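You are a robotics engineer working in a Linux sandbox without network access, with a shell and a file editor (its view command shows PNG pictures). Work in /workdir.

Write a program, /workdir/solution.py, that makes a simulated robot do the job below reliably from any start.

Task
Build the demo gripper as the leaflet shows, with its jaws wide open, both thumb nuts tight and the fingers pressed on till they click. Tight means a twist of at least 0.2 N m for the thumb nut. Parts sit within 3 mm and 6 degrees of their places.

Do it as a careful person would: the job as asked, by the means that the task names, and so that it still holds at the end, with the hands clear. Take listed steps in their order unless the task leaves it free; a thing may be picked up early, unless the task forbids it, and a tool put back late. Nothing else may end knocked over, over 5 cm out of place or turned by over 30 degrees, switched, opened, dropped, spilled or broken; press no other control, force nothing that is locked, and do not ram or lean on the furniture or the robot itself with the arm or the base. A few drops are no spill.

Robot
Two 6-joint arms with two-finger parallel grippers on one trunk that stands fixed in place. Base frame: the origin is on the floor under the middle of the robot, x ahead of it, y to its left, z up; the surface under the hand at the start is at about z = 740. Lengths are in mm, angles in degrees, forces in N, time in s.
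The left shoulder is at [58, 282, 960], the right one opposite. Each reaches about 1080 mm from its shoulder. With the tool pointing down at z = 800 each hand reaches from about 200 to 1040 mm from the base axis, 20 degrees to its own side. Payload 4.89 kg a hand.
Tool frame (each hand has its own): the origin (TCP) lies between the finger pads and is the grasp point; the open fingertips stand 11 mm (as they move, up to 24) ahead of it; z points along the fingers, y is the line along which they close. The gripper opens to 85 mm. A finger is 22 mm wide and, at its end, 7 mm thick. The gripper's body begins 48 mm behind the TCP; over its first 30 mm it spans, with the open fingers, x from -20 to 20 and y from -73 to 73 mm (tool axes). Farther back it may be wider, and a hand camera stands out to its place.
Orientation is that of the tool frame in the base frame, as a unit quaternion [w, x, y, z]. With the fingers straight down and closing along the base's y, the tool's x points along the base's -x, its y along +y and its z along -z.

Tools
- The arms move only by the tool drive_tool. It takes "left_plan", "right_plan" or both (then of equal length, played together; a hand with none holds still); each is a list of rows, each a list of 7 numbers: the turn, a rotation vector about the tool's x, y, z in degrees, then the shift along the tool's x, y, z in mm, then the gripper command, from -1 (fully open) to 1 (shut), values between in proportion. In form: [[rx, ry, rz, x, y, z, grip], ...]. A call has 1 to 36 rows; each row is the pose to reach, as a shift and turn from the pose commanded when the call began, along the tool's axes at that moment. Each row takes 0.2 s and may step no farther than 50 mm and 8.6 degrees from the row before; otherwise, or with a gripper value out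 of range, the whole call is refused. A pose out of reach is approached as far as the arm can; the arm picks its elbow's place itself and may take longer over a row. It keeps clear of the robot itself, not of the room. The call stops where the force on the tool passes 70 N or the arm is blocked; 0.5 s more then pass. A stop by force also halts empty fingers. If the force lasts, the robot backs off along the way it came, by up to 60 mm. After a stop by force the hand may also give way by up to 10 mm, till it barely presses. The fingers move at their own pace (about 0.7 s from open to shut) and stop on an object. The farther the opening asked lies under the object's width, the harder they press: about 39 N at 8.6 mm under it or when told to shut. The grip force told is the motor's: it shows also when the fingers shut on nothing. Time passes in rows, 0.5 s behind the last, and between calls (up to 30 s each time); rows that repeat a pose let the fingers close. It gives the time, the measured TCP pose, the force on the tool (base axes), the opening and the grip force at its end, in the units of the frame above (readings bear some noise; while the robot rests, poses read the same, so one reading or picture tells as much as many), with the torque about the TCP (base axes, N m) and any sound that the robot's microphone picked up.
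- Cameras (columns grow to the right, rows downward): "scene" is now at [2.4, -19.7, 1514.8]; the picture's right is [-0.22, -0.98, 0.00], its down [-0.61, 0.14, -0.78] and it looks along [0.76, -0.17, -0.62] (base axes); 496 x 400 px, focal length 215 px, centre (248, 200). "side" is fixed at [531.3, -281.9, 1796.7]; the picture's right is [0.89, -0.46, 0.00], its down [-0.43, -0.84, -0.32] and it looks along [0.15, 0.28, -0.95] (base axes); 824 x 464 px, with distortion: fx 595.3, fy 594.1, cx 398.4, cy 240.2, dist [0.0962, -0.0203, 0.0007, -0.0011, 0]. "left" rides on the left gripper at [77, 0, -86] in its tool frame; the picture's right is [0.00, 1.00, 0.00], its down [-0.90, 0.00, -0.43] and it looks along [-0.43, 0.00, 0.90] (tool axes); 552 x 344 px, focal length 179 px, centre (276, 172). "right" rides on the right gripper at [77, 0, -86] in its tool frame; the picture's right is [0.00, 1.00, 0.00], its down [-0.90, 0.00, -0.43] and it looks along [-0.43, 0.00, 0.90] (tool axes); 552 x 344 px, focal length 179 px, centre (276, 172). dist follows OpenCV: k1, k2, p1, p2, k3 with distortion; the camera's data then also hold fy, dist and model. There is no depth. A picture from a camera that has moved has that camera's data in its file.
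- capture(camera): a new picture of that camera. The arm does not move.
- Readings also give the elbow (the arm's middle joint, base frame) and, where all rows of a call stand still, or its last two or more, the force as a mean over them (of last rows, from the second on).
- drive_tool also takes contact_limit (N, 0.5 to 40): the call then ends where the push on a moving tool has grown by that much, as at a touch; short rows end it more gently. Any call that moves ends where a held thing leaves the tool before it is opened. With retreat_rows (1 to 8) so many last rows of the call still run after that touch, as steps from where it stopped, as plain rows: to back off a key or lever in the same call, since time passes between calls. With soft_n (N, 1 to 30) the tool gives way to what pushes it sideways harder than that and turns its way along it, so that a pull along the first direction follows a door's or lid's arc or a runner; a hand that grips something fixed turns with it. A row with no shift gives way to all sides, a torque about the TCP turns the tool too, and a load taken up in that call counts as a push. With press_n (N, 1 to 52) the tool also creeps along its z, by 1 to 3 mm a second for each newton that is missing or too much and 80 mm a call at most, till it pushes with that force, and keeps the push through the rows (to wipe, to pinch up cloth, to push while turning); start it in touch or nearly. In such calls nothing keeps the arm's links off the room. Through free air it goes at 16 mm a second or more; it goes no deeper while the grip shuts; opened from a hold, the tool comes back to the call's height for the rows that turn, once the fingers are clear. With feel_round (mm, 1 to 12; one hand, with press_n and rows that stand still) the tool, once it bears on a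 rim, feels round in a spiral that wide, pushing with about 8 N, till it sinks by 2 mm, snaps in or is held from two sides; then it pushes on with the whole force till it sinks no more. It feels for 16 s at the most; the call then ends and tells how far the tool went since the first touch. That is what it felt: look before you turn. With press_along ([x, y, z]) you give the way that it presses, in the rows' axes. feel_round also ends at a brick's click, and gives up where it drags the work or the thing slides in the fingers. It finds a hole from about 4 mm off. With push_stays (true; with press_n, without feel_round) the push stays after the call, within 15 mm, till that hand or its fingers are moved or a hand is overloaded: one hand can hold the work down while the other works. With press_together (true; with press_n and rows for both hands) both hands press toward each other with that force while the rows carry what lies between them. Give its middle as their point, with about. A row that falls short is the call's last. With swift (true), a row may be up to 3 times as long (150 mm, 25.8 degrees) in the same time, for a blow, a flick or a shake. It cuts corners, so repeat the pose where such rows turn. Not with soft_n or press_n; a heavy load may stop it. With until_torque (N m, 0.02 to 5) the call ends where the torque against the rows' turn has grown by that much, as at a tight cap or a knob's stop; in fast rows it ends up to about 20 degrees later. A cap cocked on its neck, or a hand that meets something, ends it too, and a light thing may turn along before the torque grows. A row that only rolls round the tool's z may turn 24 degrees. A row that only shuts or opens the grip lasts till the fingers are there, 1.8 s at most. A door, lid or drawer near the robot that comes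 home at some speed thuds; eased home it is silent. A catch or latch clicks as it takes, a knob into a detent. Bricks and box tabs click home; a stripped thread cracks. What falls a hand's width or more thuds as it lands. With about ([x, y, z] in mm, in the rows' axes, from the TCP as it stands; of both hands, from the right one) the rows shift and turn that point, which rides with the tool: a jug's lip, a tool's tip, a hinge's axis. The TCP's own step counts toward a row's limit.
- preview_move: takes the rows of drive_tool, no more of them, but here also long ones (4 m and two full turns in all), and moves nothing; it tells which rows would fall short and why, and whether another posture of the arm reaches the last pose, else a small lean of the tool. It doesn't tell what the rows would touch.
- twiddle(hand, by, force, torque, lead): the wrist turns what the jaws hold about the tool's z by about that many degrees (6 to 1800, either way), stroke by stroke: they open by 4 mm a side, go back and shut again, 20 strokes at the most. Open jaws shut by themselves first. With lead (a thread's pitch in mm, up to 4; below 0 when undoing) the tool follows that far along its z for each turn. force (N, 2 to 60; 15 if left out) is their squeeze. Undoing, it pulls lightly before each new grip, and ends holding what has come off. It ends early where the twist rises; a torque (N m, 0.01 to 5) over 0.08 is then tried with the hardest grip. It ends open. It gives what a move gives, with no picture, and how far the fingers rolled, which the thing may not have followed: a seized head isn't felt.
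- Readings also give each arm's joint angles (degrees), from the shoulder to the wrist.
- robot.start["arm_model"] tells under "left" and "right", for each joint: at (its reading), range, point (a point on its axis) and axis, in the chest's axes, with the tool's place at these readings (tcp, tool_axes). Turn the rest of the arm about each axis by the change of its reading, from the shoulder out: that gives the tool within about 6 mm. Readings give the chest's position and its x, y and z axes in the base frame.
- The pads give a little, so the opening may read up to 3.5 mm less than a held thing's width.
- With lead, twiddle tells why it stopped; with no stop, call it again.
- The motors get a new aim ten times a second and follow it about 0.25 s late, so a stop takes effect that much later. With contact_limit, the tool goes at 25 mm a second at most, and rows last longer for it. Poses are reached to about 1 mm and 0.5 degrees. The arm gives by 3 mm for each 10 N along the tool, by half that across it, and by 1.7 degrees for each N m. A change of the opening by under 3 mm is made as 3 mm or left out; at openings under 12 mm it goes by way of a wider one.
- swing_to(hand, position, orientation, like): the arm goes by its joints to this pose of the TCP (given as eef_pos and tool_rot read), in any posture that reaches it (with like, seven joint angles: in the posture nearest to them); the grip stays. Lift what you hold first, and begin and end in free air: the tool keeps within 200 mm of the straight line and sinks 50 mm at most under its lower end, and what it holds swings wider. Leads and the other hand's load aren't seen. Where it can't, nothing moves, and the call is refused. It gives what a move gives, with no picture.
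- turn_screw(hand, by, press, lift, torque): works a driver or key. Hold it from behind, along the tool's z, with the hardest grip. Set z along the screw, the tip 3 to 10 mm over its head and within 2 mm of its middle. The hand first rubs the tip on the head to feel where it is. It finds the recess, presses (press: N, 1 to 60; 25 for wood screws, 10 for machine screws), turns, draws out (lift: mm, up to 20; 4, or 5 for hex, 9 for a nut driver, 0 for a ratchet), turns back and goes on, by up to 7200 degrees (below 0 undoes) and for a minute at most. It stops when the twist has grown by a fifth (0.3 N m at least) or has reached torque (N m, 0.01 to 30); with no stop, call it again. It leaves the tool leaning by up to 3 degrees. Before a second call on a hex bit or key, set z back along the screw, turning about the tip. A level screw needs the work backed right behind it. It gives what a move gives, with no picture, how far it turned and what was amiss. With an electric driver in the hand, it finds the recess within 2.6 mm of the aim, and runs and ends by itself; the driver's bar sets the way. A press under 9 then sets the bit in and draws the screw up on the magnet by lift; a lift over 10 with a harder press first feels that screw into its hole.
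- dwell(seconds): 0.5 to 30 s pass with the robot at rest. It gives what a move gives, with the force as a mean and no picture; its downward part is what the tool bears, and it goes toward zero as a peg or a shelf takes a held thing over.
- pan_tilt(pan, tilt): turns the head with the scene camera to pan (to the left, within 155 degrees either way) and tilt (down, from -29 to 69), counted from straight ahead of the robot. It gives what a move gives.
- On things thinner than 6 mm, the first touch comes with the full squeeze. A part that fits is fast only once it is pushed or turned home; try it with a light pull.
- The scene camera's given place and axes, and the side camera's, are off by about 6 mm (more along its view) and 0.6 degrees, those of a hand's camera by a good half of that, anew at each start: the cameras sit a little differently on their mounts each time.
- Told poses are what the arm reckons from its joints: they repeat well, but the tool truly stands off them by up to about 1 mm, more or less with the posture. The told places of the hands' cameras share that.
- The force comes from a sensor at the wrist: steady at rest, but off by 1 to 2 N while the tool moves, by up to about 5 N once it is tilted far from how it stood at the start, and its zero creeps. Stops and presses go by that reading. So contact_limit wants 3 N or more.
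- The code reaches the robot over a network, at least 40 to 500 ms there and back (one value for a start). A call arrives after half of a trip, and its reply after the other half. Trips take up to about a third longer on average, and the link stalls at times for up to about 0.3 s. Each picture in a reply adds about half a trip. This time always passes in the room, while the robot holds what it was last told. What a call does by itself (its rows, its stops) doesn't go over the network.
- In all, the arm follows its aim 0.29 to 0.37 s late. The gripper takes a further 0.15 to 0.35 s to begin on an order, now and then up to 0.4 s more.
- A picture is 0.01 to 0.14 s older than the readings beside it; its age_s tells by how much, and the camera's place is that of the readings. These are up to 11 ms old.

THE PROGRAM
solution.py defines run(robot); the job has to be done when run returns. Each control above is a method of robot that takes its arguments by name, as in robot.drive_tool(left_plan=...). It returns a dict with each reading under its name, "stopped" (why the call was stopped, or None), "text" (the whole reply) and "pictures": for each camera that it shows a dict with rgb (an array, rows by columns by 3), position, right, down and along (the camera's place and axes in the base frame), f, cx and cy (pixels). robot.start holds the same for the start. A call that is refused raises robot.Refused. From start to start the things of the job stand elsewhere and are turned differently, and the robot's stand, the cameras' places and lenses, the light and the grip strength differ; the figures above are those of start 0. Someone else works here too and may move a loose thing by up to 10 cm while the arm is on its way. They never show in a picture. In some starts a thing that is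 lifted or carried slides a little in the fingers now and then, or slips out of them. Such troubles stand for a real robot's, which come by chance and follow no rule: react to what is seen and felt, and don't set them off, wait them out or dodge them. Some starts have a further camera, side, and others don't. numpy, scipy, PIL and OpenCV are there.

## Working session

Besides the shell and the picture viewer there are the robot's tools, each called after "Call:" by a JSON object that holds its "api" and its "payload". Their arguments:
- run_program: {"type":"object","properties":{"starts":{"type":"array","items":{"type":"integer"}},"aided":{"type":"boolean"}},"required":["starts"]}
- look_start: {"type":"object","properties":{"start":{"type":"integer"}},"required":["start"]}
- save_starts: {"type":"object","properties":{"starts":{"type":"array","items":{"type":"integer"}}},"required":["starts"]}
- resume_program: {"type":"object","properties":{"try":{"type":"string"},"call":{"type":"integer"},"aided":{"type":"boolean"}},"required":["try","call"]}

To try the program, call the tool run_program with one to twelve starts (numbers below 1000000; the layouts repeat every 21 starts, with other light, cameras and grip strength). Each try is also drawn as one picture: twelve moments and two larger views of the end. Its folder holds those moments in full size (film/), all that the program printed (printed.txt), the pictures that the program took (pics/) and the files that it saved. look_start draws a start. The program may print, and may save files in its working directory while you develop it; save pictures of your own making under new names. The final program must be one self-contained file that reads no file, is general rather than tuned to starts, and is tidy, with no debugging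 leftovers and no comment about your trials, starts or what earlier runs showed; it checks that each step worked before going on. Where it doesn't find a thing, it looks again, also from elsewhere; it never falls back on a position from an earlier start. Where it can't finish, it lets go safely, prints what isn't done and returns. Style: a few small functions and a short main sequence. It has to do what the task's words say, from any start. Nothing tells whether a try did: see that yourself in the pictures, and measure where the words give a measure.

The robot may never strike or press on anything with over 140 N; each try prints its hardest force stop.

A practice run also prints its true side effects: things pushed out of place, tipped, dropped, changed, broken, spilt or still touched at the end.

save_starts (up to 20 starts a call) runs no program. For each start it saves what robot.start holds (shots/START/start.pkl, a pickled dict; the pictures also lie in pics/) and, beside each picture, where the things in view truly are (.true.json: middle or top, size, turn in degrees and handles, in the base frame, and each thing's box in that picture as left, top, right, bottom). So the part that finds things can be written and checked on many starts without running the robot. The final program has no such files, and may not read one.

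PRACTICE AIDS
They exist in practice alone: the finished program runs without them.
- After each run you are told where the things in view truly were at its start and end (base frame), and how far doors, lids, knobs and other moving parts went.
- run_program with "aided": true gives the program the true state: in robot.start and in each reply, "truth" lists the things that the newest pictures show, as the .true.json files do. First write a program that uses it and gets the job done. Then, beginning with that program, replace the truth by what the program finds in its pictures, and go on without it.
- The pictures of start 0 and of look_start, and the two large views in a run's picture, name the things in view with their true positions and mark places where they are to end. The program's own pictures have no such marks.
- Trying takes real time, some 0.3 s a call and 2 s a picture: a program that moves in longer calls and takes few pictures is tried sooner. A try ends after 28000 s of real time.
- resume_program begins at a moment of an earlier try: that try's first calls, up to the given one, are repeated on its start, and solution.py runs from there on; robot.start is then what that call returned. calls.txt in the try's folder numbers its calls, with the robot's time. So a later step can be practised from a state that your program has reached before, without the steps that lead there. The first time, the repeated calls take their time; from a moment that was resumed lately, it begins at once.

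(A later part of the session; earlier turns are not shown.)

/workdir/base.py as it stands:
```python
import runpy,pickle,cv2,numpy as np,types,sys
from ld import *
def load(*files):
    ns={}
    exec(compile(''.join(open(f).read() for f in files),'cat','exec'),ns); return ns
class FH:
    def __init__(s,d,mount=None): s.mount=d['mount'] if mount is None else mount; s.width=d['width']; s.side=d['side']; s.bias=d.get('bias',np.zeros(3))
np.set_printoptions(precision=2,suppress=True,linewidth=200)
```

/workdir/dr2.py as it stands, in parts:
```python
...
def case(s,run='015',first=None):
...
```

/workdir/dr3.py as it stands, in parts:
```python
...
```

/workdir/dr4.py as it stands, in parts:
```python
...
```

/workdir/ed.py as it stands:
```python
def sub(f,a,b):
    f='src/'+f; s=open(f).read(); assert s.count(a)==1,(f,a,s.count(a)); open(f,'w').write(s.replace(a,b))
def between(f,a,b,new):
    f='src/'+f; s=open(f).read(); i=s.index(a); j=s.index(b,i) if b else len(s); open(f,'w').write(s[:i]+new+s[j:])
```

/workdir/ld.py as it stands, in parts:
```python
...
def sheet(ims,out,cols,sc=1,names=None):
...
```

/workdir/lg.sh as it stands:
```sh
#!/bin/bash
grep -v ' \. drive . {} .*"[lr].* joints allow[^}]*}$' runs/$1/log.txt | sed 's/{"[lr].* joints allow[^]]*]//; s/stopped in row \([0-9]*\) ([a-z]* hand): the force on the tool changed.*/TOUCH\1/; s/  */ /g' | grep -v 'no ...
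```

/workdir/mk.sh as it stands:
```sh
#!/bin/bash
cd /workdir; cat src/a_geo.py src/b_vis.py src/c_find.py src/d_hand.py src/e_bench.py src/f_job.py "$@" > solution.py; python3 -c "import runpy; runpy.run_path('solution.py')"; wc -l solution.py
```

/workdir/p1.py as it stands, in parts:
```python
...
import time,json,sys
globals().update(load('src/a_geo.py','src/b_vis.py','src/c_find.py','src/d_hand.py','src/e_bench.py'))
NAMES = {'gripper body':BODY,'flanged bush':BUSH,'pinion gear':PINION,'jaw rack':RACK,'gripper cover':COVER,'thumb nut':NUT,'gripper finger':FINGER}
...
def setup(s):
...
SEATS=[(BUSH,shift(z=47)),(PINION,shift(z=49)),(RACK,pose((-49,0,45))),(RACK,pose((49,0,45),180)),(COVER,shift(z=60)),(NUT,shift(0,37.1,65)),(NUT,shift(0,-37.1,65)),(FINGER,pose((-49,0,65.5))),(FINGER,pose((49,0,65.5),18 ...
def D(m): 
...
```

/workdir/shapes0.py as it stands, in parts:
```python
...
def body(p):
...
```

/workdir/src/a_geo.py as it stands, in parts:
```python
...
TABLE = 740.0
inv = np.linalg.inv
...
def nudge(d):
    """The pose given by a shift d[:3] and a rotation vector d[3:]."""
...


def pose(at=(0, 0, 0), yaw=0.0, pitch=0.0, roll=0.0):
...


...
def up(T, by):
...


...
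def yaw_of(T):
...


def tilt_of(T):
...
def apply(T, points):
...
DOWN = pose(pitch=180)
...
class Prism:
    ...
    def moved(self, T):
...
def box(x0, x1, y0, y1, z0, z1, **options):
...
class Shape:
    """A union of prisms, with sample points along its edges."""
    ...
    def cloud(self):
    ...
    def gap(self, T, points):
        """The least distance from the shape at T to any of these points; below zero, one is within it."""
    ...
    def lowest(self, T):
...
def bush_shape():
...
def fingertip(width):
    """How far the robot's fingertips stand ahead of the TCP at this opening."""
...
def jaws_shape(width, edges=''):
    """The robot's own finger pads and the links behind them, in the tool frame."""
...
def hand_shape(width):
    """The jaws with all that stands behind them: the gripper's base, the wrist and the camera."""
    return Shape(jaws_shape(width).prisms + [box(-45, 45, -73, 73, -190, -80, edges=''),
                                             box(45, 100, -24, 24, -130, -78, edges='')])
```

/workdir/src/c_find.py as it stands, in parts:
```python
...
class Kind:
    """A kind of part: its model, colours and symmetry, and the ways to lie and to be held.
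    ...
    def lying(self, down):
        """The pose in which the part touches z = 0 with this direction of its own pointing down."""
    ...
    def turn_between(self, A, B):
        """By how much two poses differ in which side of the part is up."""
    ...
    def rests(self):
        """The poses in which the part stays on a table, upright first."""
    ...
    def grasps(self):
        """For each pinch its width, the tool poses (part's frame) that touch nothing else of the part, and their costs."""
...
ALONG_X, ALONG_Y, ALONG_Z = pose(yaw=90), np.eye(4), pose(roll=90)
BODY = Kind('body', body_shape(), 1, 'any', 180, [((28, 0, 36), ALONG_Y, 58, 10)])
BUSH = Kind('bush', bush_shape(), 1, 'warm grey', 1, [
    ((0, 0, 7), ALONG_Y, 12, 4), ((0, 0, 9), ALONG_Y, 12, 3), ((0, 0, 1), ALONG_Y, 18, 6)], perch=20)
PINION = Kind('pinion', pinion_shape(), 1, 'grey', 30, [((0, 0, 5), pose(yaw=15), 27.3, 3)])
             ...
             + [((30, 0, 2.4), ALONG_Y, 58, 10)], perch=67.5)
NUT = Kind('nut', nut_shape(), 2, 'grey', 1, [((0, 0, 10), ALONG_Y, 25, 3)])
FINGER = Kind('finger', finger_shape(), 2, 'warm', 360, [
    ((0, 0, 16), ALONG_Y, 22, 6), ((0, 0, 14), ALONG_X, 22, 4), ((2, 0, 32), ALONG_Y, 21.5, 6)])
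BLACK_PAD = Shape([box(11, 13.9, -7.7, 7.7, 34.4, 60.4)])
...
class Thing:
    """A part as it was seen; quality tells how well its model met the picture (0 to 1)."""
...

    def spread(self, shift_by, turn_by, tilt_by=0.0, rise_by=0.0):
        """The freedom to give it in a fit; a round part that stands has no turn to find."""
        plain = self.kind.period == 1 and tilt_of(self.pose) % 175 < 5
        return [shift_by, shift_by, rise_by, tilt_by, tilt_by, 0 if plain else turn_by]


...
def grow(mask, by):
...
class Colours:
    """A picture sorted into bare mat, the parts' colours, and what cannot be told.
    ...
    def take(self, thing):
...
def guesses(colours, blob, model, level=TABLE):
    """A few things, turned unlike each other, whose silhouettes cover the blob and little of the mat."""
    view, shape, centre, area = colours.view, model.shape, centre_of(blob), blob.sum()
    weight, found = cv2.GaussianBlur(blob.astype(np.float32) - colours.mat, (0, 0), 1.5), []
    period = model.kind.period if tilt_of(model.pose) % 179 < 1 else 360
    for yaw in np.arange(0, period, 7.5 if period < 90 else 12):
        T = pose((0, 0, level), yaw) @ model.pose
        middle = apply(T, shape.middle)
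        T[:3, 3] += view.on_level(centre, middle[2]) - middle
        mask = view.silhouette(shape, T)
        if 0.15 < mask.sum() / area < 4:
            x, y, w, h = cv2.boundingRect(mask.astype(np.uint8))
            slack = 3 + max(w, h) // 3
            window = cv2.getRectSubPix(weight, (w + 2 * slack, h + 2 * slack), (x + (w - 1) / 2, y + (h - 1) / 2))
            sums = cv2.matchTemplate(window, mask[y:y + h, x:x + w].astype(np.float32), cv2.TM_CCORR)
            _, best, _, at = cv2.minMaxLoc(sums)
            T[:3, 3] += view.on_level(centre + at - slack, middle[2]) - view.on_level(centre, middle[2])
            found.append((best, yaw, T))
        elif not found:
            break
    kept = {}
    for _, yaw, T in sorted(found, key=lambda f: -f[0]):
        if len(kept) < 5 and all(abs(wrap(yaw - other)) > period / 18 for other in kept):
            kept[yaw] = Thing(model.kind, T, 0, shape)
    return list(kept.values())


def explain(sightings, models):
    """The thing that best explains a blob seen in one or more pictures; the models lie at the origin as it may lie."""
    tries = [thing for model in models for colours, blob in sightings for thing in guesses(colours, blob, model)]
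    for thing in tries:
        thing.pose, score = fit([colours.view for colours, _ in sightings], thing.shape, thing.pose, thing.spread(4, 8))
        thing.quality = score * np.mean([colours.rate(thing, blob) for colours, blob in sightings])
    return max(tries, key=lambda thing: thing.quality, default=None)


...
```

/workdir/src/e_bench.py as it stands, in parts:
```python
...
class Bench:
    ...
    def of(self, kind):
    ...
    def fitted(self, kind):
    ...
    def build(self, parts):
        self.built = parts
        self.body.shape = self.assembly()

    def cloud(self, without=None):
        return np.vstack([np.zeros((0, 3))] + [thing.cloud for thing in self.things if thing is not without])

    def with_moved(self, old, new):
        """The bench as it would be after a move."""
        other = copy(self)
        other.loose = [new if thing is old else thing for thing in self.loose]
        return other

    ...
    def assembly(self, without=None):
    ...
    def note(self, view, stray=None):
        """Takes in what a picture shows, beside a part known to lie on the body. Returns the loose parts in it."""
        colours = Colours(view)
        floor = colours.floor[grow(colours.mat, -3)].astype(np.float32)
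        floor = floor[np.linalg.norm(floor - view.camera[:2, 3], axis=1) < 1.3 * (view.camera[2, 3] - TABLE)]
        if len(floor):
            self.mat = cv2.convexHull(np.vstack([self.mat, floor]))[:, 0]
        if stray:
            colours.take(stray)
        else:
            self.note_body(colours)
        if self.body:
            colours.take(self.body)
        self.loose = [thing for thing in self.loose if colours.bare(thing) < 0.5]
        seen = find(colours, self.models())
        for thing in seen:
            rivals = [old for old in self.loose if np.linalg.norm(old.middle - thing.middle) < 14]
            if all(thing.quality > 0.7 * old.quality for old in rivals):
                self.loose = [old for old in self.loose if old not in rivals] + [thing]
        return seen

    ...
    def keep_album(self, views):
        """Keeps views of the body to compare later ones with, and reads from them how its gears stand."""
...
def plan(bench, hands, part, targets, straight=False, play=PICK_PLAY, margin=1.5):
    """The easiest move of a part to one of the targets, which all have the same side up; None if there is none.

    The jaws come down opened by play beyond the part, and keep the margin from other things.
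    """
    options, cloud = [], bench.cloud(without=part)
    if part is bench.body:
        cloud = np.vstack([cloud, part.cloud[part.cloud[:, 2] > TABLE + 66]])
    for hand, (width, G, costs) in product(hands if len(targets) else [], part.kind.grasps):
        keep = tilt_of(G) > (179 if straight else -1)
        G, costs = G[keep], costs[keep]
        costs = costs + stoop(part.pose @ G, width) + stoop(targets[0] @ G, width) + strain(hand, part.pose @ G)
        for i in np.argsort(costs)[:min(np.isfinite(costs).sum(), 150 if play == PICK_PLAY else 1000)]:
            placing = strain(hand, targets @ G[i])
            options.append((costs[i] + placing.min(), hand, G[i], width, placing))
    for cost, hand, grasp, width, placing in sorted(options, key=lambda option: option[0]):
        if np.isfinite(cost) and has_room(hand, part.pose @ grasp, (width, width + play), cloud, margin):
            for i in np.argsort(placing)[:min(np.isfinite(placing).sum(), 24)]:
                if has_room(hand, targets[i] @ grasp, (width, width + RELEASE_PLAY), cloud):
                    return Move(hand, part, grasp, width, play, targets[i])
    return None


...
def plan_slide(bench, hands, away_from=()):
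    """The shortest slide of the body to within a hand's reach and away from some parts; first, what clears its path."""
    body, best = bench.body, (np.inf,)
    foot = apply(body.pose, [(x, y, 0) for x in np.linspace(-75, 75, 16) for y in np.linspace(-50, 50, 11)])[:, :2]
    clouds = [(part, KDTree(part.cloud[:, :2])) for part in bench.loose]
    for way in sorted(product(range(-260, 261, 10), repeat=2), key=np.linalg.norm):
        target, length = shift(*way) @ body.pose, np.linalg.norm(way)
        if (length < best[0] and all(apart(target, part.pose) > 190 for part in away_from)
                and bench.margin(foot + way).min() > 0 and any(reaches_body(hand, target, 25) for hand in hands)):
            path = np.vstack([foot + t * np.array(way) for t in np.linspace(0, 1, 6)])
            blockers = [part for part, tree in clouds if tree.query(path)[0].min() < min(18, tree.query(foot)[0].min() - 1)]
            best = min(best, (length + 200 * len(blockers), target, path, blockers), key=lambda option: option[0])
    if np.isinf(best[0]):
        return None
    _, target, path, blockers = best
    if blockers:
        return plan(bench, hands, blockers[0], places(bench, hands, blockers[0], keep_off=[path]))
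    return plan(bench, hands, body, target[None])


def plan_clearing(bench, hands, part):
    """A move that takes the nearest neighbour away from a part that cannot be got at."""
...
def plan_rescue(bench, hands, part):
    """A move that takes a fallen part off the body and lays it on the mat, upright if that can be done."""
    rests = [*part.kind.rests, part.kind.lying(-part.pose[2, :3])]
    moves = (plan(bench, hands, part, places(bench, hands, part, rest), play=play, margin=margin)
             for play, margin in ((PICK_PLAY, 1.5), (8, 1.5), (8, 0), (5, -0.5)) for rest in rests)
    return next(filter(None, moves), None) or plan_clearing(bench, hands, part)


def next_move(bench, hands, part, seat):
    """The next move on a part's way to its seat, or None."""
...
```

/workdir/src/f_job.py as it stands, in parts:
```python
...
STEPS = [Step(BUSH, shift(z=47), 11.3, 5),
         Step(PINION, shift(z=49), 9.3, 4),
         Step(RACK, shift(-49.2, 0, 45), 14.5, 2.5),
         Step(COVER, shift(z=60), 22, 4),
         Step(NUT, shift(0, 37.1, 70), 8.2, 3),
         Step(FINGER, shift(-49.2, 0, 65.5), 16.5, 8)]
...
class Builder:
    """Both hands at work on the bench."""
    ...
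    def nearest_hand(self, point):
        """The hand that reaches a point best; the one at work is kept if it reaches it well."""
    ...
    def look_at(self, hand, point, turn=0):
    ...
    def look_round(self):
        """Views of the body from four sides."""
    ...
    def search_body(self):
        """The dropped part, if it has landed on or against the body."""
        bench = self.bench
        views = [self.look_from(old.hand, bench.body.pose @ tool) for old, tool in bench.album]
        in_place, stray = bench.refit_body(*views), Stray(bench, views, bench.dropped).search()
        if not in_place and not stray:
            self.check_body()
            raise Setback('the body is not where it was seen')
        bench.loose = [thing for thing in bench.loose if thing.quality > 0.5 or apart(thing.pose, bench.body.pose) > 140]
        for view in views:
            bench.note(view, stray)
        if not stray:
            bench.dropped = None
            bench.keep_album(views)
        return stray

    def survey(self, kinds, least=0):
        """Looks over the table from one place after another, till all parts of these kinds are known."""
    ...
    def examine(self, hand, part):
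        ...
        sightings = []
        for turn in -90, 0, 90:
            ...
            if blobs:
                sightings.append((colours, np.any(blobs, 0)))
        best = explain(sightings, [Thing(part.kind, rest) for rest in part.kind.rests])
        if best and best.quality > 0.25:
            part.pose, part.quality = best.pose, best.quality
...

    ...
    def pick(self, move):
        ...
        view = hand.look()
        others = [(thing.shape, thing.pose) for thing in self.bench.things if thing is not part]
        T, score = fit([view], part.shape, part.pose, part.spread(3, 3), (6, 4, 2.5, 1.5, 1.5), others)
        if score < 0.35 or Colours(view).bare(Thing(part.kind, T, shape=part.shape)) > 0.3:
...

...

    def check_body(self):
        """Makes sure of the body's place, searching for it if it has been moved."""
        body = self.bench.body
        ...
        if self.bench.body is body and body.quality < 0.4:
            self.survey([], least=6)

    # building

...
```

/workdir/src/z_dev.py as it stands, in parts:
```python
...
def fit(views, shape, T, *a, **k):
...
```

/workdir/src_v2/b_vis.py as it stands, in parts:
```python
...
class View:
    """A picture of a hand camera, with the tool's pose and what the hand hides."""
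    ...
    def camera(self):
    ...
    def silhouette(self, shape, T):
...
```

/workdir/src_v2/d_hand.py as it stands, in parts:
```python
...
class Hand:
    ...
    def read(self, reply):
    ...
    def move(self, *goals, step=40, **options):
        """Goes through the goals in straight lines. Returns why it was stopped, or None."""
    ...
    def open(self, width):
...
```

```bash
cd /workdir; cat > src/x_touch.py <<'EOF'

def run(robot):
    b = Builder(robot); h = b.hands[0]
    for w in 12, 40:
      for lean in 0, 25, 45, -45, 60:
        h.open(w)
        T = pose((660, 440, TABLE + 60)) @ pose(pitch=-lean) @ pose(yaw=0) @ DOWN
        if lean < 0: T = pose((700, 440, TABLE + 60)) @ pose(pitch=lean) @ DOWN @ pose(yaw=180 - 25)
        if lean < 0: continue
        h.move(T)
        low = hand_shape(w).lowest(T) - TABLE
        h.move(up(T, -low + 8))
        h.move(up(T, -low - 3), step=0.7, contact_limit=4)
        r = robot.dwell(seconds=0.5); h.read(r)
        print(w, h.width, lean, 'model gap', round(hand_shape(w).lowest(h.tool) - TABLE, 2), r['left_contact_force'])
        h.move(up(T, 20))
EOF
./mk.sh src/x_touch.py
```

```text
1623 solution.py
```

Call:
{"api": "run_program", "payload": {"starts": [84], "aided": true}}

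```text
start 84: the program ran to its end; ended at 91 s after 50 calls; force stops 0; side effects: none; picture: runs/019_start84/film.png
truly, at the start (base frame, mm): gripper body middle [687.0, -35.0, 779.0], turned -111.0 degrees; flanged bush middle [933.0, -61.0, 746.0], turned 104.0 degrees; pinion gear middle [656.0, 256.0, 745.0], turned 140.0 degrees; jaw rack middle [652.0, 122.0, 759.0], turned -132.0 degrees; jaw rack middle [829.0, -32.0, 759.0], turned -114.0 degrees; gripper cover middle [802.0, 221.0, 750.0], turned -169.0 degrees; thumb nut middle [880.0, -184.0, 747.0], turned 82.0 degrees; gripper finger middle [827.0, -120.0, 771.0], turned 160.0 degrees; thumb nut middle [756.0, -340.0, 747.0], turned 36.0 degrees; gripper finger middle [875.0, 50.0, 771.0], turned 141.0 degrees
truly, at the end (base frame, mm): gripper body middle [687.0, -35.0, 779.0], turned -111.0 degrees; flanged bush middle [933.0, -61.0, 746.0], turned 104.0 degrees; pinion gear middle [656.0, 256.0, 745.0], turned 140.0 degrees; jaw rack middle [652.0, 122.0, 759.0], turned -132.0 degrees; jaw rack middle [829.0, -32.0, 759.0], turned -114.0 degrees; gripper cover middle [802.0, 221.0, 750.0], turned -169.0 degrees; thumb nut middle [880.0, -184.0, 747.0], turned 82.0 degrees; gripper finger middle [827.0, -120.0, 771.0], turned 160.0 degrees; thumb nut middle [756.0, -340.0, 747.0], turned 36.0 degrees; gripper finger middle [875.0, 50.0, 771.0], turned 141.0 degrees
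12 11.9 0 model gap 0.22 [-0.3, -0.3, 0.5]
12 11.9 25 model gap 1.85 [-0.8, -0.2, 0.9]
12 11.9 45 model gap 2.7 [-0.6, -1.2, 0.5]
12 11.9 60 model gap -3.19 [-0.6, -1.5, 0.6]
40 40.0 0 model gap 0.28 [-0.9, -0.2, 0.4]
40 40.0 25 model gap 1.78 [-0.7, -0.5, 0.5]
40 40.0 45 model gap 2.73 [-1.2, -1.2, 0.8]
40 40.0 60 model gap -2.32 [-1.7, -1.0, 0.6]
```

```bash
cd /workdir; python3 - <<'EOF'
from ed import *
between('a_geo.py','''    """The jaws with all that stands behind''',None,'''    """The jaws, square at their ends, with all that stands behind them: the gripper's base, the wrist and the camera."""
    ends = [box(-11, 11, width / 2 + 0.4, width / 2 + 7, 0, fingertip(width), edges='', frame=pose(yaw=a)) for a in (0, 180)]
    return Shape(jaws_shape(width).prisms + ends + [box(-45, 45, -73, 73, -190, -80, edges=''),
                                                    box(45, 100, -24, 24, -130, -78, edges='')])
''')
sub('c_find.py',"""BUSH = Kind('bush', bush_shape(), 1, 'warm grey', 1, [
    ((0, 0, 7), ALONG_Y, 12, 4), ((0, 0, 9), ALONG_Y, 12, 3), ((0, 0, 1), ALONG_Y, 18, 6)], perch=20)""",
"""BUSH = Kind('bush', bush_shape(), 1, 'warm grey', 1, [((0, 0, 7), ALONG_Y, 12, 4), ((0, 0, 1), ALONG_Y, 18, 6)], perch=50)""")
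EOF
cat > p5.py <<'EOF'
from p1 import *
rng=np.random.default_rng(0)
def job2(b,hands,k,S,p):
    out=[]
    for i in range(8):
        m=next_move(b,hands,p,S)
        if not m: out.append('NONE'); break
        if m.final: out.append('F'); break
        tip=apply(m.grasp,(0,0,fingertip(m.width)))
        out.append(f"{m.part.kind.name if m.part is not p else ''}w{m.width}:{D(m)}>{tilt_of(m.target):.0f}"+(f" tip r{np.hypot(*tip[:2]):.1f} z{tip[2]:.1f}" if k is BUSH and m.part is p else '')); m.part.pose=m.target
        if m.part.kind.turn_between(m.target,m.part.kind.perch)<1: m.part.pose=pose((*m.target[:2,3],TABLE),yaw_of(m.target))
    return out
for n,(k,S) in enumerate(SEATS):
  if str(n) not in sys.argv[1:]: continue
  for ri,rest in enumerate(k.rests[1:]):
    res=[]
    for trial in range(3):
        b,hands=setup(int(rng.choice([0,2,4,5,6,7,8,9,11,14,15,17,18,19])))
        for k2,S2 in SEATS[:n]:
            b.built.append(Thing(k2,S2))
            if b.of(k2): b.loose.remove(b.of(k2)[0])
        b.body.shape=b.assembly()
        if not b.of(k): continue
        p=b.of(k)[0]; t=rng.uniform(0,0.5); xy=p.pose[:2,3]*(1-t)+t*b.body.pose[:2,3]
        p.pose=pose((*xy,TABLE),rng.uniform(0,360))@rest
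        if KDTree(b.cloud(without=p)[:,:2]).query(p.cloud[:,:2])[0].min()<3: continue
        t0=time.time(); res.append(' '.join(job2(b,hands,k,S,p))+f' ({time.time()-t0:.0f}s)')
    print(k.name,round(tilt_of(rest)),rest[2,:3].round(1),' | '.join(res),flush=True)
EOF
export OMP_NUM_THREADS=1 OPENBLAS_NUM_THREADS=1; python3 p5.py 0 1 2 > o1.txt & python3 p5.py 4 5 7 > o2.txt; wait; cat o1.txt o2.txt
```

```text
bush 180 [-0.  0. -1.] w18:l0/0>180 tip r0.0 z7.0 w18:l22/50>108 tip r2.5 z5.3 w18:l25/33>50 tip r3.0 z0.6 F (4s) | w18:l22/50>108 tip r2.5 z5.3 w18:l25/32>50 tip r3.0 z0.6 F (1s) | w18:l52/20>108 tip r3.6 z1.2 w18:r25/33>50 tip r3.0 z0.6 F (1s)
bush 108 [-0.7 -0.7 -0.3] nutw25:l0/0>0 w18:l25/33>50 tip r3.0 z0.6 F (3s) | w18:l25/33>50 tip r3.0 z0.6 F (1s) | w18:l25/33>50 tip r3.0 z0.6 F (1s)
pinion 90 [0.7 0.7 0. ] bodyw58:r0/0>0 w27.3:l68/22>0 F (4s) | w27.3:l0/0>90 w27.3:l38/52>0 F (2s) | w27.3:l67/22>0 F (0s)
rack 129 [ 0.   0.8 -0.6] w18:l24/15>90 w12:r22/68>0 F (2s)
rack 90 [0. 1. 0.] w12:l30/60>0 F (0s) | w12:l45/45>0 F (0s) | w12:r22/68>0 F (0s)
rack 90 [-0.4 -0.9  0. ] w15:l46/68>90 w12:r60/30>0 F (5s) | w15:l46/68>90 w12:r60/30>0 F (6s) | w15:l61/52>90 w12:l60/30>0 F (5s)
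rack 90 [1. 0. 0.] w15:l0/0>90 w12:l60/30>0 F (1s) | w12:l60/30>0 F (0s) | w12:r60/30>0 F (0s)
cover 180 [-0.  0. -1.] w58:l0/0>180 w58:l45/68>68 F (4s) | w58:l45/68>68 F (0s) | w58:r45/68>68 F (1s)
nut 180 [-0.  0. -1.] bodyw58:r0/0>0 NONE (25s) | NONE (12s) | bodyw58:l0/0>0 NONE (23s)
nut 43 [0.5 0.5 0.7] bodyw58:l0/0>0 w25:l20/22>0 F (5s) | w25:r15/30>0 F (0s) | w25:l20/22>0 F (0s)
nut 90 [ 0.7  0.7 -0. ] w25:l60/30>0 F (0s)
finger 93 [ 0.  -1.  -0.1] w22:l41/52>0 F (1s) | w22:r41/52>0 F (0s)
finger 93 [ 0.   1.  -0.1] w22:r4/4>93 w22:l41/52>0 F (1s) | w22:r3/3>93 w22:r41/52>0 F (1s) | bodyw58:r7/7>0 w22:l41/52>0 F (2s)
finger 85 [-1.   0.   0.1] w22:r33/52>0 F (0s) | w22:r40/45>0 F (0s) | w21.5:r12/12>85 w22:r40/45>0 F (1s)
finger 109 [ 0.9  0.  -0.3] w22:l11/11>109 w22:l41/68>0 F (2s) | w22:l41/68>0 F (0s) | w22:r41/68>0 F (0s)
```

```bash
cd /workdir; python3 - <<'EOF'
from ed import *
sub('c_find.py',"[((0, 0, 10), ALONG_Y, 25, 3)])","[((0, 0, 10), ALONG_Y, 25, 3), ((0, 0, 7), ALONG_Y, 25, 3)])")
sub('c_find.py',"""    ((0, 0, 16), ALONG_Y, 22, 6), ((0, 0, 14), ALONG_X, 22, 4), ((2, 0, 32), ALONG_Y, 21.5, 6)])""",
"""    ((0, 0, 16), ALONG_Y, 22, 6), ((0, 0, 14), ALONG_X, 22, 4), ((2, 0, 32), ALONG_Y, 21.5, 6),
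    ((0, 0, 4), ALONG_Y, 22, 4), ((0, 0, 4), ALONG_X, 22, 4), ((6, 0, 52), ALONG_Y, 20, 4)])""")
EOF
export OMP_NUM_THREADS=1 OPENBLAS_NUM_THREADS=1; python3 p5.py 5 7 > o2.txt & python3 dr4.py 017:76:168 018:85:226 018:85:26 018:88:19 018:84:31 018:82:44 017:78:23 017:78:49 018:86:53 018:86:89 017:80:82 017:80:118 018:82:96 018:83:62 017:79:98 017:79:35; wait; cat o2.txt
```

```text
017:76:168 finger (array([ 14.43, -14.37,  83.  ]), 81, 167.0) None 8
018:85:226 finger (array([-9.05, 19.41, 87.  ]), 112, 107.0) ('body', 'left', 58, 14, 'lean', 22, 22, 'target tilt', 0, 'tip', array([24.2,  0. , 26.8])) 5
018:85:26 bush (array([48.47, -4.48, 50.  ]), 0, 8.0) ('bush', 'right', 12, 8, 'lean', 1, 0, 'target tilt', 0, 'tip', array([3.5, 2. , 4.5])) 8
018:88:19 bush (array([-26.71,  42.14,  15.  ]), 180, -20.0) ('bush', 'right', 18, 8, 'lean', 30, 35, 'target tilt', 108, 'tip', array([1.4, 1.4, 8.2])) 13
018:84:31 pinion (array([ 17.29, -10.11,  51.  ]), 12, 84.0) ('pinion', 'right', 27.3, 8, 'lean', 36, 45, 'target tilt', 0, 'tip', array([4.1, 1.1, 9.2])) 4
018:82:44 pinion (array([33.14, -9.  , 49.  ]), 0, 114.0) ('pinion', 'left', 27.3, 8, 'lean', 2, 0, 'target tilt', 0, 'tip', array([-0., -0.,  5.])) 6
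017:78:23 bush (array([-2.37,  1.1 , 61.  ]), 26, -64.0) ('bush', 'right', 12, 14, 'lean', 11, 15, 'target tilt', 0, 'tip', array([ 0.3, -0.6,  4.6])) 0
017:78:49 pinion (array([ 13.67, -14.56,  54.  ]), 11, 101.0) ('pinion', 'right', 27.3, 8, 'lean', 34, 22, 'target tilt', 0, 'tip', array([ 2.6, -2.6,  6.5])) 3
018:86:53 rack (array([40.72, 69.63, 24.  ]), 10, -155.0) ('rack', 'left', 12, 14, 'lean', 16, 8, 'target tilt', 0, 'tip', array([-0. , -3.6, 21.5])) 2
018:86:89 nut (array([-34.57,  15.25,  77.  ]), 90, -100.0) ('nut', 'right', 25, 14, 'lean', 62, 30, 'target tilt', 180, 'tip', array([-0. , -0.8,  8.3])) 1
017:80:82 nut (array([-26.58,  11.73,  77.  ]), 90, -36.0) ('nut', 'left', 25, 14, 'lean', 59, 30, 'target tilt', 180, 'tip', array([0.9, 1.5, 8. ])) 1
017:80:118 nut (array([ -1.38, -25.82,  77.  ]), 24, 31.0) ('nut', 'left', 25, 14, 'lean', 18, 7, 'target tilt', 0, 'tip', array([-0.4, -0.1,  7. ])) 0
018:82:96 cover (array([ 36.33, -52.34,  58.  ]), 27, 94.0) ('cover', 'left', 22, 14, 'lean', 22, 8, 'target tilt', 0, 'tip', array([0. , 0.7, 7. ])) 3
018:83:62 cover (array([ 11.52, -12.25,  91.  ]), 3, -63.0) ('cover', 'left', 22, 14, 'lean', 4, 0, 'target tilt', 0, 'tip', array([0., 0., 7.])) 0
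017:79:98 nut (array([-4.25, 64.82,  7.  ]), 0, 3.0) ('nut', 'left', 25, 14, 'lean', 8, 8, 'target tilt', 0, 'tip', array([-0.3,  0.3,  7. ])) 1
017:79:35 pinion (array([ 2.16, 35.73, 64.  ]), 0, 6.0) ('pinion', 'left', 27.3, 14, 'lean', 0, 0, 'target tilt', 0, 'tip', array([0., 0., 2.])) 0
nut 180 [-0.  0. -1.] w25:r0/0>180 w25:r30/60>90 w25:r60/30>0 F (12s) | w25:l0/0>180 w25:l30/60>90 w25:l45/45>0 F (10s) | w25:r30/60>90 w25:r60/30>0 F (2s)
nut 43 [0.5 0.5 0.7] w25:l21/22>0 F (1s) | w25:l20/22>0 F (1s) | w25:l20/22>0 F (1s)
nut 90 [ 0.7  0.7 -0. ] bodyw58:l0/0>0 w25:l30/60>0 F (8s) | w25:r15/15>90 w25:r52/38>0 F (4s) | w25:l60/30>0 F (1s)
finger 93 [ 0.  -1.  -0.1] w22:r41/52>0 F (2s)
finger 93 [ 0.   1.  -0.1] w22:l4/4>93 w22:l26/68>0 F (2s)
finger 85 [-1.   0.   0.1] w22:l33/52>0 F (0s) | w22:r33/52>0 F (0s) | w22:l33/52>0 F (0s)
finger 109 [ 0.9  0.  -0.3] w22:r11/11>109 w22:l41/68>0 F (3s) | w22:l41/68>0 F (0s) | bodyw58:l15/15>0 w22:l41/68>0 F (4s)
```

```bash
cd /workdir; cat > x8.py <<'EOF'
from dr3 import *
ims=[]
for c in '017:76:168','018:85:226':
    b,new,kind,tr=case(c); T=pickle.load(open(f'v/stray{c}.pkl','rb')); print((inv(b.body.pose)@T).round(2))
    ims+=[cv2.resize(v.rgb[60:220,176:376,::-1].astype(np.uint8),None,fx=1.6,fy=1.6,interpolation=cv2.INTER_CUBIC) for v in new]
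sheet(ims,'v/s.png',4)
EOF
python3 x8.py
```

```text
[[-0.2  -0.38 -0.9  44.01]
 [ 0.71  0.58 -0.4  -2.49]
 [ 0.67 -0.72  0.16 78.06]
 [ 0.    0.    0.    1.  ]]
[[ 0.46 -0.13 -0.88 17.92]
 [-0.75 -0.59 -0.31 29.45]
 [-0.48  0.8  -0.37 99.15]
 [ 0.    0.    0.    1.  ]]
```

View /workdir/v/s.png

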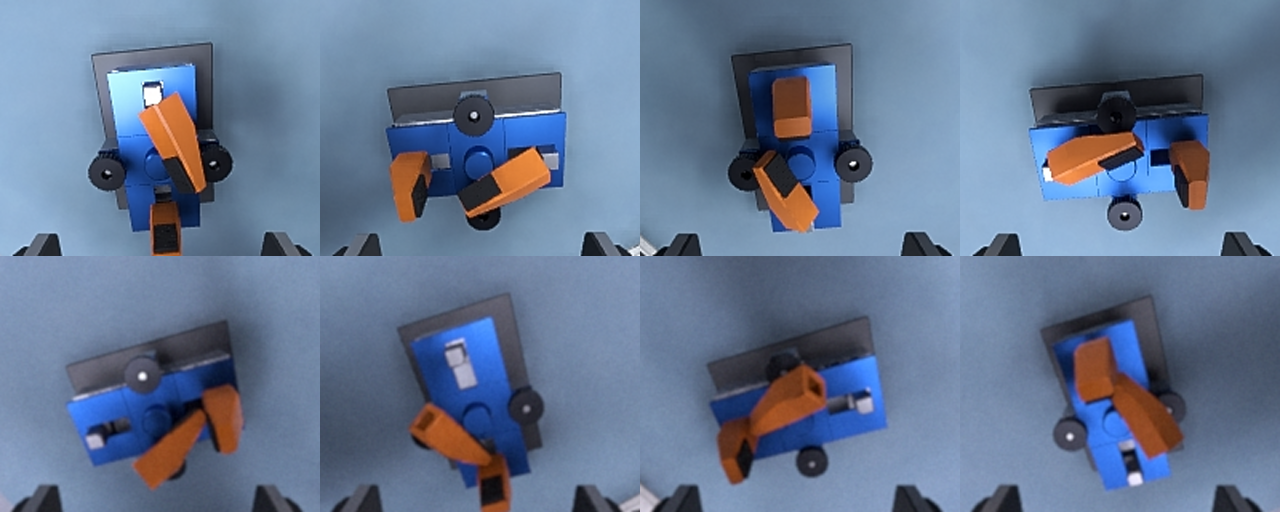

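```bash
cd /workdir; python3 - <<'EOF'
from ed import *
sub('c_find.py',"""    ((0, 0, 4), ALONG_Y, 22, 4), ((0, 0, 4), ALONG_X, 22, 4), ((6, 0, 52), ALONG_Y, 20, 4)])""",
"""    ((6, 0, 52), ALONG_Y, 20, 4), ((0, 0, 12), pose(yaw=45), 29, 4), ((0, 0, 12), pose(yaw=-45), 29, 4)])""")
sub('e_bench.py',"""    rests = [*part.kind.rests, part.kind.lying(-part.pose[2, :3])]
""","""    rests = [*sorted(part.kind.rests, key=part.kind.turns_needed), part.kind.lying(-part.pose[2, :3])]
""")
EOF
export OMP_NUM_THREADS=1 OPENBLAS_NUM_THREADS=1; python3 p5.py 7 > o2.txt & python3 dr4.py 017:76:168 018:85:226 018:86:89 017:80:82 017:75:200; wait; cat o2.txt
```

```text
017:76:168 finger (array([ 14.43, -14.37,  83.  ]), 81, 167.0) ('finger', 'right', 29, 14, 'lean', 28, 52, 'target tilt', 0, 'tip', array([-1.4,  1.4, 10.5])) 2
018:85:226 finger (array([-9.05, 19.41, 87.  ]), 112, 107.0) ('finger', 'right', 29, 14, 'lean', 13, 13, 'target tilt', 112, 'tip', array([ 2.6, -2.6, 13.5])) 1
018:86:89 nut (array([-34.57,  15.25,  77.  ]), 90, -100.0) ('nut', 'right', 25, 14, 'lean', 62, 30, 'target tilt', 180, 'tip', array([-0. , -0.8,  8.3])) 2
017:80:82 nut (array([-26.58,  11.73,  77.  ]), 90, -36.0) ('nut', 'right', 25, 14, 'lean', 5, 0, 'target tilt', 90, 'tip', array([-1.5, -2.6,  3. ])) 2
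017:75:200 finger (array([35.96, 21.33, 95.  ]), 0, -24.0) ('finger', 'left', 21.5, 14, 'lean', 0, 0, 'target tilt', 0, 'tip', array([ 2.,  0., 26.])) 1
finger 93 [ 0.  -1.  -0.1] w22:l41/52>0 F (2s) | w22:l12/12>93 w22:l48/45>0 F (1s) | w22:r4/4>93 w22:r26/68>0 F (1s)
finger 93 [ 0.   1.  -0.1] w22:r41/52>0 F (0s) | w22:r41/52>0 F (0s) | w22:l41/52>0 F (0s)
finger 85 [-1.   0.   0.1] w22:l18/68>0 F (1s) | w22:r33/52>0 F (0s) | w22:r3/3>85 w22:r33/52>0 F (3s)
finger 109 [ 0.9  0.  -0.3] w22:r4/4>109 w22:r41/68>0 F (2s) | w22:r41/68>0 F (0s)
```

```bash
cd /workdir; python3 - <<'EOF'
from ed import *
# final moves use the plain pinches only
sub('e_bench.py',"""    for hand, (width, G, costs) in product(hands if len(targets) else [], part.kind.grasps):""",
"""    for hand, (width, G, costs) in product(hands if len(targets) else [], part.kind.grasps[:3 if straight else None]):""")
sub('e_bench.py',"""    return next(filter(None, moves), None) or plan_clearing(bench, hands, part)
""","""    move = next(filter(None, moves), None)
    return move if move or part.shape.lowest(part.pose) > TABLE + 4 else plan_clearing(bench, hands, part)
""")
# phantoms
sub('e_bench.py',"""        self.built = parts
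        self.body.shape = self.assembly()
""","""        self.built = parts
        self.body.shape = self.assembly()
        self.loose = [thing for thing in self.loose if len(self.fitted(thing.kind)) < thing.kind.count]
""")
sub('e_bench.py',"""            rivals = [old for old in self.loose if np.linalg.norm(old.middle - thing.middle) < 14]
""","""            rivals = [old for old in self.loose if thing.clashes(old) or old.clashes(thing)]
""")
sub('c_find.py',"""    def spread(self, shift_by""","""    def clashes(self, other):
        \"\"\"Whether the other thing's middle lies where this one is.\"\"\"
        return np.linalg.norm(other.middle - self.middle) < 14 or self.shape.gap(self.pose, [other.middle]) < 0

    def spread(self, shift_by""")
# slide blockers
sub('e_bench.py',"""    clouds = [(part, KDTree(part.cloud[:, :2])) for part in bench.loose]
""","""
    def clearances(area):
        return np.array([KDTree(area).query(part.cloud[::10, :2])[0].clip(5, 18).mean() for part in bench.loose])

    now = clearances(foot)
""")
sub('e_bench.py',"""            blockers = [part for part, tree in clouds if tree.query(path)[0].min() < min(18, tree.query(foot)[0].min() - 1)]
""","""            blockers = [part for part, loss in zip(bench.loose, now - clearances(path)) if loss > 0.1]
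""")
sub('e_bench.py',"np.linspace(0, 1, 6)])","np.linspace(0, 1, 8)])")
# examine
sub('c_find.py','''def explain(sightings, models):
    """The thing that best explains a blob seen in one or more pictures; the models lie at the origin as it may lie."""
    tries = [thing for model in models for colours, blob in sightings for thing in guesses(colours, blob, model)]
    for thing in tries:
        thing.pose, score = fit([colours.view for colours, _ in sightings], thing.shape, thing.pose, thing.spread(4, 8))
''','''def explain(sightings, models, hunches=(), screens=()):
    """The thing that best explains a blob seen in one or more pictures; the models lie at the origin as it may lie."""
    views = [colours.view for colours, _ in sightings]
    tries = [thing for model in models for colours, blob in sightings for thing in guesses(colours, blob, model)]
    tries += hunches if sightings else []
    for thing in tries:
        thing.pose, score = fit(views, thing.shape, thing.pose, thing.spread(4, 8), screens=screens)
''')
sub('f_job.py',"""        best = explain(sightings, [Thing(part.kind, rest) for rest in part.kind.rests])
""","""        best = explain(sightings, [Thing(part.kind, rest) for rest in part.kind.rests], [copy(part)], self.bench.screens(part))
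""")
sub('f_job.py',"""        others = [(thing.shape, thing.pose) for thing in self.bench.things if thing is not part]
""","""        others = self.bench.screens(part)
""")
sub('e_bench.py',"""    def with_moved(""","""    def screens(self, part):
        return [(thing.shape, thing.pose) for thing in self.things if thing is not part]

    def with_moved(""")
# gauge on every retry
sub('f_job.py',"""        self.check_body()
        self.bench.keep_album(self.look_round())
""","""        self.check_body()
""")
sub('f_job.py','''        """Makes sure of the body's place, searching for it if it has been moved."""''','''        """Makes sure of the body's place and of how its gears stand, searching for it if it has been moved."""''')
sub('f_job.py',"""            self.survey([], least=6)
""","""            self.survey([], least=6)
        self.bench.keep_album(self.look_round())
""")
EOF
grep -n "def guesses" -A3 src/c_find.py; cat > x5.py <<'EOF'
from p1 import *
V=views('018_start87')
def ex(ids,T):
    vs=[View(V[i]['pic'],FH(V[i])) for i in ids]
    body=Thing(BODY,V[ids[0]]['body']); part=Thing(BUSH,T); S=[]
    for v in vs:
        c=Colours(v); c.take(body)
        outline = grow(v.silhouette(part.shape, part.pose), 3)
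        blobs = [blob for colour in part.kind.colours.split() for blob, _ in c.blobs(colour) if blob[outline].any()]
        if blobs: S.append((c,np.any(blobs,0)))
    for r in BUSH.rests:
        b=explain(S,[Thing(BUSH,r)],[],[(body.shape,body.pose)]); print(round(tilt_of(r)),b and (round(b.quality,2),b.middle),end=' ')
    b=explain(S,[],[part],[(body.shape,body.pose)]); print('given',round(b.quality,2),b.middle)
T=pose((783.9,162.5,751.2))@pose(roll=180)
ex([67,68,69],T);ex([73,74,75],T);ex([83,84,85],T)
ex([43,44,45],pose((817.5,-87.9,751.2))@pose(roll=180))
ex([31,32,33],nudge([797.0,-64.9,749.0,-117.9,-10.7,66.3]))
ex([90,91,92],nudge([689.8,140.2,749.0,-119.,-32.8,78.2]))
EOF
python3 x5.py
```

```text
202:def guesses(colours, blob, model, level=TABLE):
203-    """A few things, turned unlike each other, whose silhouettes cover the blob and little of the mat."""
204-    view, shape, centre, area = colours.view, model.shape, centre_of(blob), blob.sum()
205-    weight, found = cv2.GaussianBlur(blob.astype(np.float32) - colours.mat, (0, 0), 1.5), []
0 (np.float64(0.38), array([780.04, 161.98, 745.6 ])) 180 (np.float64(0.26), array([776.76, 163.71, 745.6 ])) 108 (np.float64(0.41), array([783.9 , 163.08, 747.33])) given 0.63 [783.15 162.51 745.6 ]
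0 (np.float64(0.36), array([786.27, 162.32, 745.6 ])) 180 (np.float64(0.63), array([783.17, 162.59, 745.6 ])) 108 (np.float64(0.41), array([781.2 , 162.69, 747.33])) given 0.63 [783.18 162.58 745.6 ]
0 (np.float64(0.3), array([786.48, 161.7 , 745.6 ])) 180 (np.float64(0.74), array([783.35, 162.35, 745.6 ])) 108 (np.float64(0.43), array([782.67, 160.57, 747.33])) given 0.74 [783.35 162.35 745.6 ]
0 (np.float64(0.39), array([817.66, -91.71, 745.6 ])) 180 (np.float64(0.78), array([816.6 , -88.23, 745.6 ])) 108 (np.float64(0.45), array([816.69, -90.16, 747.33])) given 0.78 [816.61 -88.23 745.6 ]
0 (np.float64(0.32), array([792.08, -60.6 , 745.6 ])) 180 (np.float64(0.34), array([793.65, -62.71, 745.6 ])) 108 (np.float64(0.66), array([792.36, -61.89, 747.33])) given 0.66 [792.43 -61.88 747.29]
0 (np.float64(0.31), array([685.23, 141.21, 745.6 ])) 180 (np.float64(0.32), array([685.13, 142.89, 745.6 ])) 108 (np.float64(0.58), array([683.72, 141.9 , 747.33])) given 0.57 [683.73 141.9  747.29]
```

```bash
cd /workdir; python3 - <<'EOF'
from ed import *
sub('c_find.py',"def guesses(colours, blob, model, level=TABLE):","def guesses(colours, blob, model):")
sub('c_find.py',"T = pose((0, 0, level), yaw) @ model.pose","T = pose((0, 0, TABLE), yaw) @ model.pose")
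between('f_job.py','    def check_body(self):','    # building','''    def find_body(self):
        """Makes sure of the body's place, searching for it if it has been moved."""
        body = self.bench.body
        self.bench.note(self.look_at(self.nearest_hand(body.middle), body.middle))
        if self.bench.body is body and body.quality < 0.4:
            self.survey([], least=6)

    def check_body(self):
        self.find_body()
        self.bench.keep_album(self.look_round())

''')
sub('f_job.py',"""        if not in_place and not stray:
            self.check_body()""","""        if not in_place and not stray:
            self.find_body()""")
EOF
cat > src/x_bush.py <<'EOF'

STEPS[1:] = []
EOF
./mk.sh src/z_dev.py src/x_bush.py; ls runs | grep 87
```

```text
1749 solution.py
018_start87
```

Call:
{"api": "resume_program", "payload": {"try": "018_start87", "call": 119, "aided": true}}

```text
start 87: the program ran to its end; ended at 764 s after 189 calls; force stops 0; side effects: none; picture: runs/020_start87/film.png
truly, at the start (base frame, mm): gripper body middle [864.0, -106.0, 779.0], turned 0.0 degrees; flanged bush middle [808.0, 4.0, 746.0], turned 152.0 degrees; pinion gear middle [645.0, 76.0, 745.0], turned -22.0 degrees; jaw rack middle [676.0, 254.0, 759.0], turned -139.0 degrees; jaw rack middle [722.0, -52.0, 759.0], turned 110.0 degrees; gripper cover middle [785.0, 117.0, 750.0], turned 130.0 degrees; thumb nut middle [653.0, -73.0, 747.0], turned -151.0 degrees; gripper finger middle [725.0, -288.0, 771.0], turned -15.0 degrees; thumb nut middle [719.0, -137.0, 747.0], turned -109.0 degrees; gripper finger middle [873.0, -321.0, 771.0], turned -39.0 degrees
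truly, at the end (base frame, mm): gripper body middle [854.0, -272.0, 779.0], turned 1.0 degrees; flanged bush middle [854.0, -273.0, 792.0], turned 41.0 degrees; pinion gear middle [645.0, 76.0, 745.0], turned -22.0 degrees; jaw rack middle [676.0, 254.0, 759.0], turned -139.0 degrees; jaw rack middle [722.0, -52.0, 759.0], turned 110.0 degrees; gripper cover middle [785.0, 117.0, 750.0], turned 130.0 degrees; thumb nut middle [653.0, -73.0, 747.0], turned -151.0 degrees; gripper finger middle [725.0, -288.0, 771.0], turned -15.0 degrees; thumb nut middle [719.0, -137.0, 747.0], turned -109.0 degrees; gripper finger middle [799.0, -420.0, 771.0], turned -20.0 degrees
Setback: the bush is not between the pads as it should be
The gripper is built.
robot time 763.7 calls 189 picks 6 cpu 71
```

```bash
cd /workdir; ./lg.sh 020_start87 | grep -A100000 'install' | grep 'Move(\|SETBACK\|\. drive.*contact\|INHAND\|prefit\|-> <bush' | grep -v 'slide_body'| sed 's/ r\[[^]]*\]//g' | cut -c1-200 | head -50
```

```text
 420.0 #39 -> <bush [820.1 -87.3 740.0] q0.42> 
 420.0 #39 -> Move(right <finger [870.8 -321.2 740.0] q0.61> w22+14 lean 0/0 twist -35/-10 G[-0.0 0.0 34.1] -> [798.6 -419.5 740.0] False) (7.0s)
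 432.6 #41 prefit [1.0 1.4 0.0] 0.55
 436.9 #43 . drive r {'contact_limit': 8} at [872.5, -320.0, 773.4] F [-0.2, 0.2, 0.4] M [-0.03, -0.02, 0.01] w 36.4 g 0.0 
 438.6 #45 prefit [-0.1 0.3 0.0] 0.46
 441.4 #47 look view19 r [798.5 -419.2 786.6] TRUE bush [817.0, -88.0, 746.0] y-92.0 t180 finger [725.0, -288.0, 771.0] y-15.0 t0 finger [799.0, -419.0, 783.0] y-20.0 t0 INHAND [ 0.9 0.5 -0.1]
 445.4 #49 . drive r {'contact_limit': 5} at [798.5, -419.3, 773.4] F [-0.1, 0.1, 2.3] M [0.05, -0.01, 0.02] w 22.0 g 35.3 
 452.9 #53 -> <bush [820.1 -87.0 740.0] q0.44> 
 452.9 #53 -> Move(right <body [844.1 -144.9 740.0] q0.63> w58+14 lean 0/0 twist -10/-1 G[-28.0 0.0 45.4] -> [854.1 -274.9 740.0] False) 
 459.0 #55 prefit [-0.3 0.3 0.0] 0.56
 463.4 #57 . drive r {'contact_limit': 8} at [815.8, -144.3, 784.7] F [-0.3, -0.2, 0.2] M [0.04, -0.05, 0.02] w 72.4 g 0.1 
 501.1 #73 -> <bush [820.3 -87.4 740.0] q0.46> 
 501.1 #73 -> Move(right <bush [820.3 -87.4 740.0] q0.46> w12+14 lean 0/0 twist 1/-0 G[-0.0 -0.0 27.4] -> [853.3 -273.3 787.0] True) 
 505.3 #75 prefit [0.3 1.1 0.0] 0.42
 508.9 #77 . drive r {'contact_limit': 8} at [820.6, -86.2, 766.5] F [0.2, -0.2, 0.1] M [0.04, 0.03, 0.02] w 26.2 g 0.0 
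 510.6 #78 !! SETBACK the bush is not between the pads as it should be
 558.9 #98 -> <bush [816.4 -87.2 751.2] q0.71> (4.0s)
 558.9 #98 -> Move(right <bush [816.4 -87.2 751.2] q0.71> w18+14 lean 0/0 twist 1/-36 G[0.0 0.0 -17.3] -> [800.0 -140.0 751.2] False) 
 568.6 #100 prefit [-0.1 -0.5 0.0] 0.73
 572.5 #102 . drive r {'contact_limit': 8} at [816.6, -86.2, 767.9] F [0.4, -0.4, 0.2] M [0.07, 0.06, 0.02] w 32.5 g 0.1 
 574.2 #104 prefit [-0.7 0.2 0.0] 0.69
 577.0 #106 look view40 r [800.6 -139.2 780.9] TRUE bush [800.0, -139.0, 758.0] y-131.0 t180 INHAND [ 1. -0.1 -0.5]
 580.4 #108 . drive r {'contact_limit': 5} at [799.2, -139.7, 767.9] F [-1.1, -1.0, 4.2] M [0.07, 0.05, 0.03] w 17.1 g 34.6 
 603.2 #118 -> <bush [799.2 -139.8 751.2] q0.72> (5.1s)
 603.2 #118 -> Move(right <bush [799.2 -139.8 751.2] q0.72> w18+14 lean 52/20 twist 64/-5 G[-11.1 -11.1 -13.5] -> [794.7 -160.5 749.0] False) 
 610.7 #120 prefit [0.6 0.9 0.0] 0.81
 614.6 #122 . drive r {'contact_limit': 8} at [796.5, -125.0, 763.2] F [0.4, -2.6, 0.4] M [0.26, 0.02, -0.05] w 32.5 g 0.1 
 616.3 #124 prefit [0.1 -0.3 0.0] 0.79
 622.3 #126 look view47 r [786.2 -161.0 780.1] TRUE bush [799.0, -160.0, 760.0] y109.0 t108 INHAND [ 0.6 -0. -0.7]
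 625.8 #128 . drive r {'contact_limit': 5} at [785.9, -161.2, 766.3] F [-0.6, -1.4, 1.1] M [0.18, -0.09, 0.14] w 17.5 g 34.6 TOUCH6
 647.6 #138 -> <bush [793.6 -160.9 749.0] q0.60> (4.2s)
 647.6 #138 -> Move(right <bush [793.6 -160.9 749.0] q0.60> w18+14 lean 18/40 twist -5/7 G[-15.0 -15.0 3.0] -> [796.0 -121.5 749.8] False) 
 655.3 #140 prefit [-0.2 0.3 -0.1] 0.62
 659.2 #142 . drive r {'contact_limit': 8} at [802.7, -158.8, 767.2] F [0.8, 0.2, -0.1] M [0.02, 0.12, -0.02] w 31.8 g 0.1 
 660.7 #144 prefit [-0.4 0.2 0.4] 0.6
 664.4 #146 look view54 r [784.5 -125.4 781.8] TRUE bush [799.0, -120.0, 767.0] y80.0 t50 INHAND [0.5 0.3 0. ]
 667.7 #148 . drive r {'contact_limit': 5} at [784.5, -124.9, 765.4] F [-0.9, -1.8, 0.1] M [0.18, -0.09, 0.26] w 17.5 g 35.5 
 691.6 #158 -> <bush [790.0 -119.8 740.0] q0.67> (4.9s)
 691.6 #158 -> Move(right <bush [790.0 -119.8 740.0] q0.67> w12+14 lean 0/0 twist 2/-0 G[-0.0 -0.0 27.4] -> [853.7 -273.6 787.0] True) 
 698.1 #160 prefit [0.0 -0.2 0.0] 0.58
 701.8 #162 . drive r {'contact_limit': 8} at [789.8, -119.6, 766.4] F [-0.1, -0.4, 0.1] M [0.06, -0.01, 0.02] w 25.9 g 0.1 
 703.5 #164 prefit [0.3 0.0 0.0] 0.55
 706.9 #166 look view61 r [853.8 -273.6 855.3] TRUE bush [854.0, -273.0, 834.0] y41.0 t0 INHAND [ 0.3 0.5 -0.5]
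 712.1 #168 . drive r {'contact_limit': 6} at [853.3, -272.6, 812.8] F [-0.1, -0.4, 2.0] M [0.06, -0.01, 0.03] w 11.5 g 34.9 
```

```bash
cd /workdir; export OMP_NUM_THREADS=1 OPENBLAS_NUM_THREADS=1; timeout 570 python3 p1.py | cut -c1-200
```

```text
0 bush:r15/15:199 r l r l l r r l r 8.8
1 body:r7/7:45 r r l r cover:l15/15:301 r r r r r 4.5
2 r r r r cover:l15/15:231 r r r r r 4.3
3 body:r0/0:45 r r r rack:l0/0:87 r r r r r finger:r0/0:31 r 6.4
4 r l l r l r r finger:r15/15:201 r r 5.2
5 l l r rack:l22/23:215 l l r l r r 4.9
6 r pinion:l0/0:123 r rack:r22/22:248 r rack:l0/0:162 r cover:l7/7:226 r r r r finger:l15/15:163 r 6.5
7 r l r l l r l r finger:l38/38:217 r 5.8
8 bush:l8/8:145 l l l l l nut:l15/15:231 l r finger:r0/0:240 l finger:r0/0:141 l 7.0
9 r r rack:l15/15:148 r rack:l0/0:118 r cover:l0/0:232 r r r r r 6.1
10 body:r8/8:54 r r r r l r r r r 4.5
11 l l l l l r l finger:l15/15:98 l l 4.9
12 body:l7/7:73 l l rack:r15/15:216 l l l l nut:r0/0:114 l finger:r0/0:101 l l 5.6
13 finger:r0/0:112 body:r7/7:89 r pinion:l0/0:278 r r r cover:l0/0:115 r r r r r 8.9
14 r pinion:l0/0:37 r r rack:l0/0:174 r cover:l8/7:277 r r r finger:r15/15:195 r r 7.0
15 r l l rack:l0/0:156 r l r r finger:l15/15:266 l r 5.3
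16 body:l7/7:63 l l l l cover:l22/23:163 l nut:r22/22:276 l r l finger:r0/0:137 l 5.8
17 l l l l l r r r finger:l8/8:102 l 5.1
18 l l rack:r30/30:288 l l cover:l15/15:257 l r l r r 4.8
19 l l l rack:l15/15:177 l cover:l7/7:120 l nut:r8/8:141 r r r r 5.3
20 body:l0/0:41 bush:l30/30:302 l l l l l nut:r8/8:310 l r finger:r30/30:268 l finger:r15/15:330 l 6.7
```

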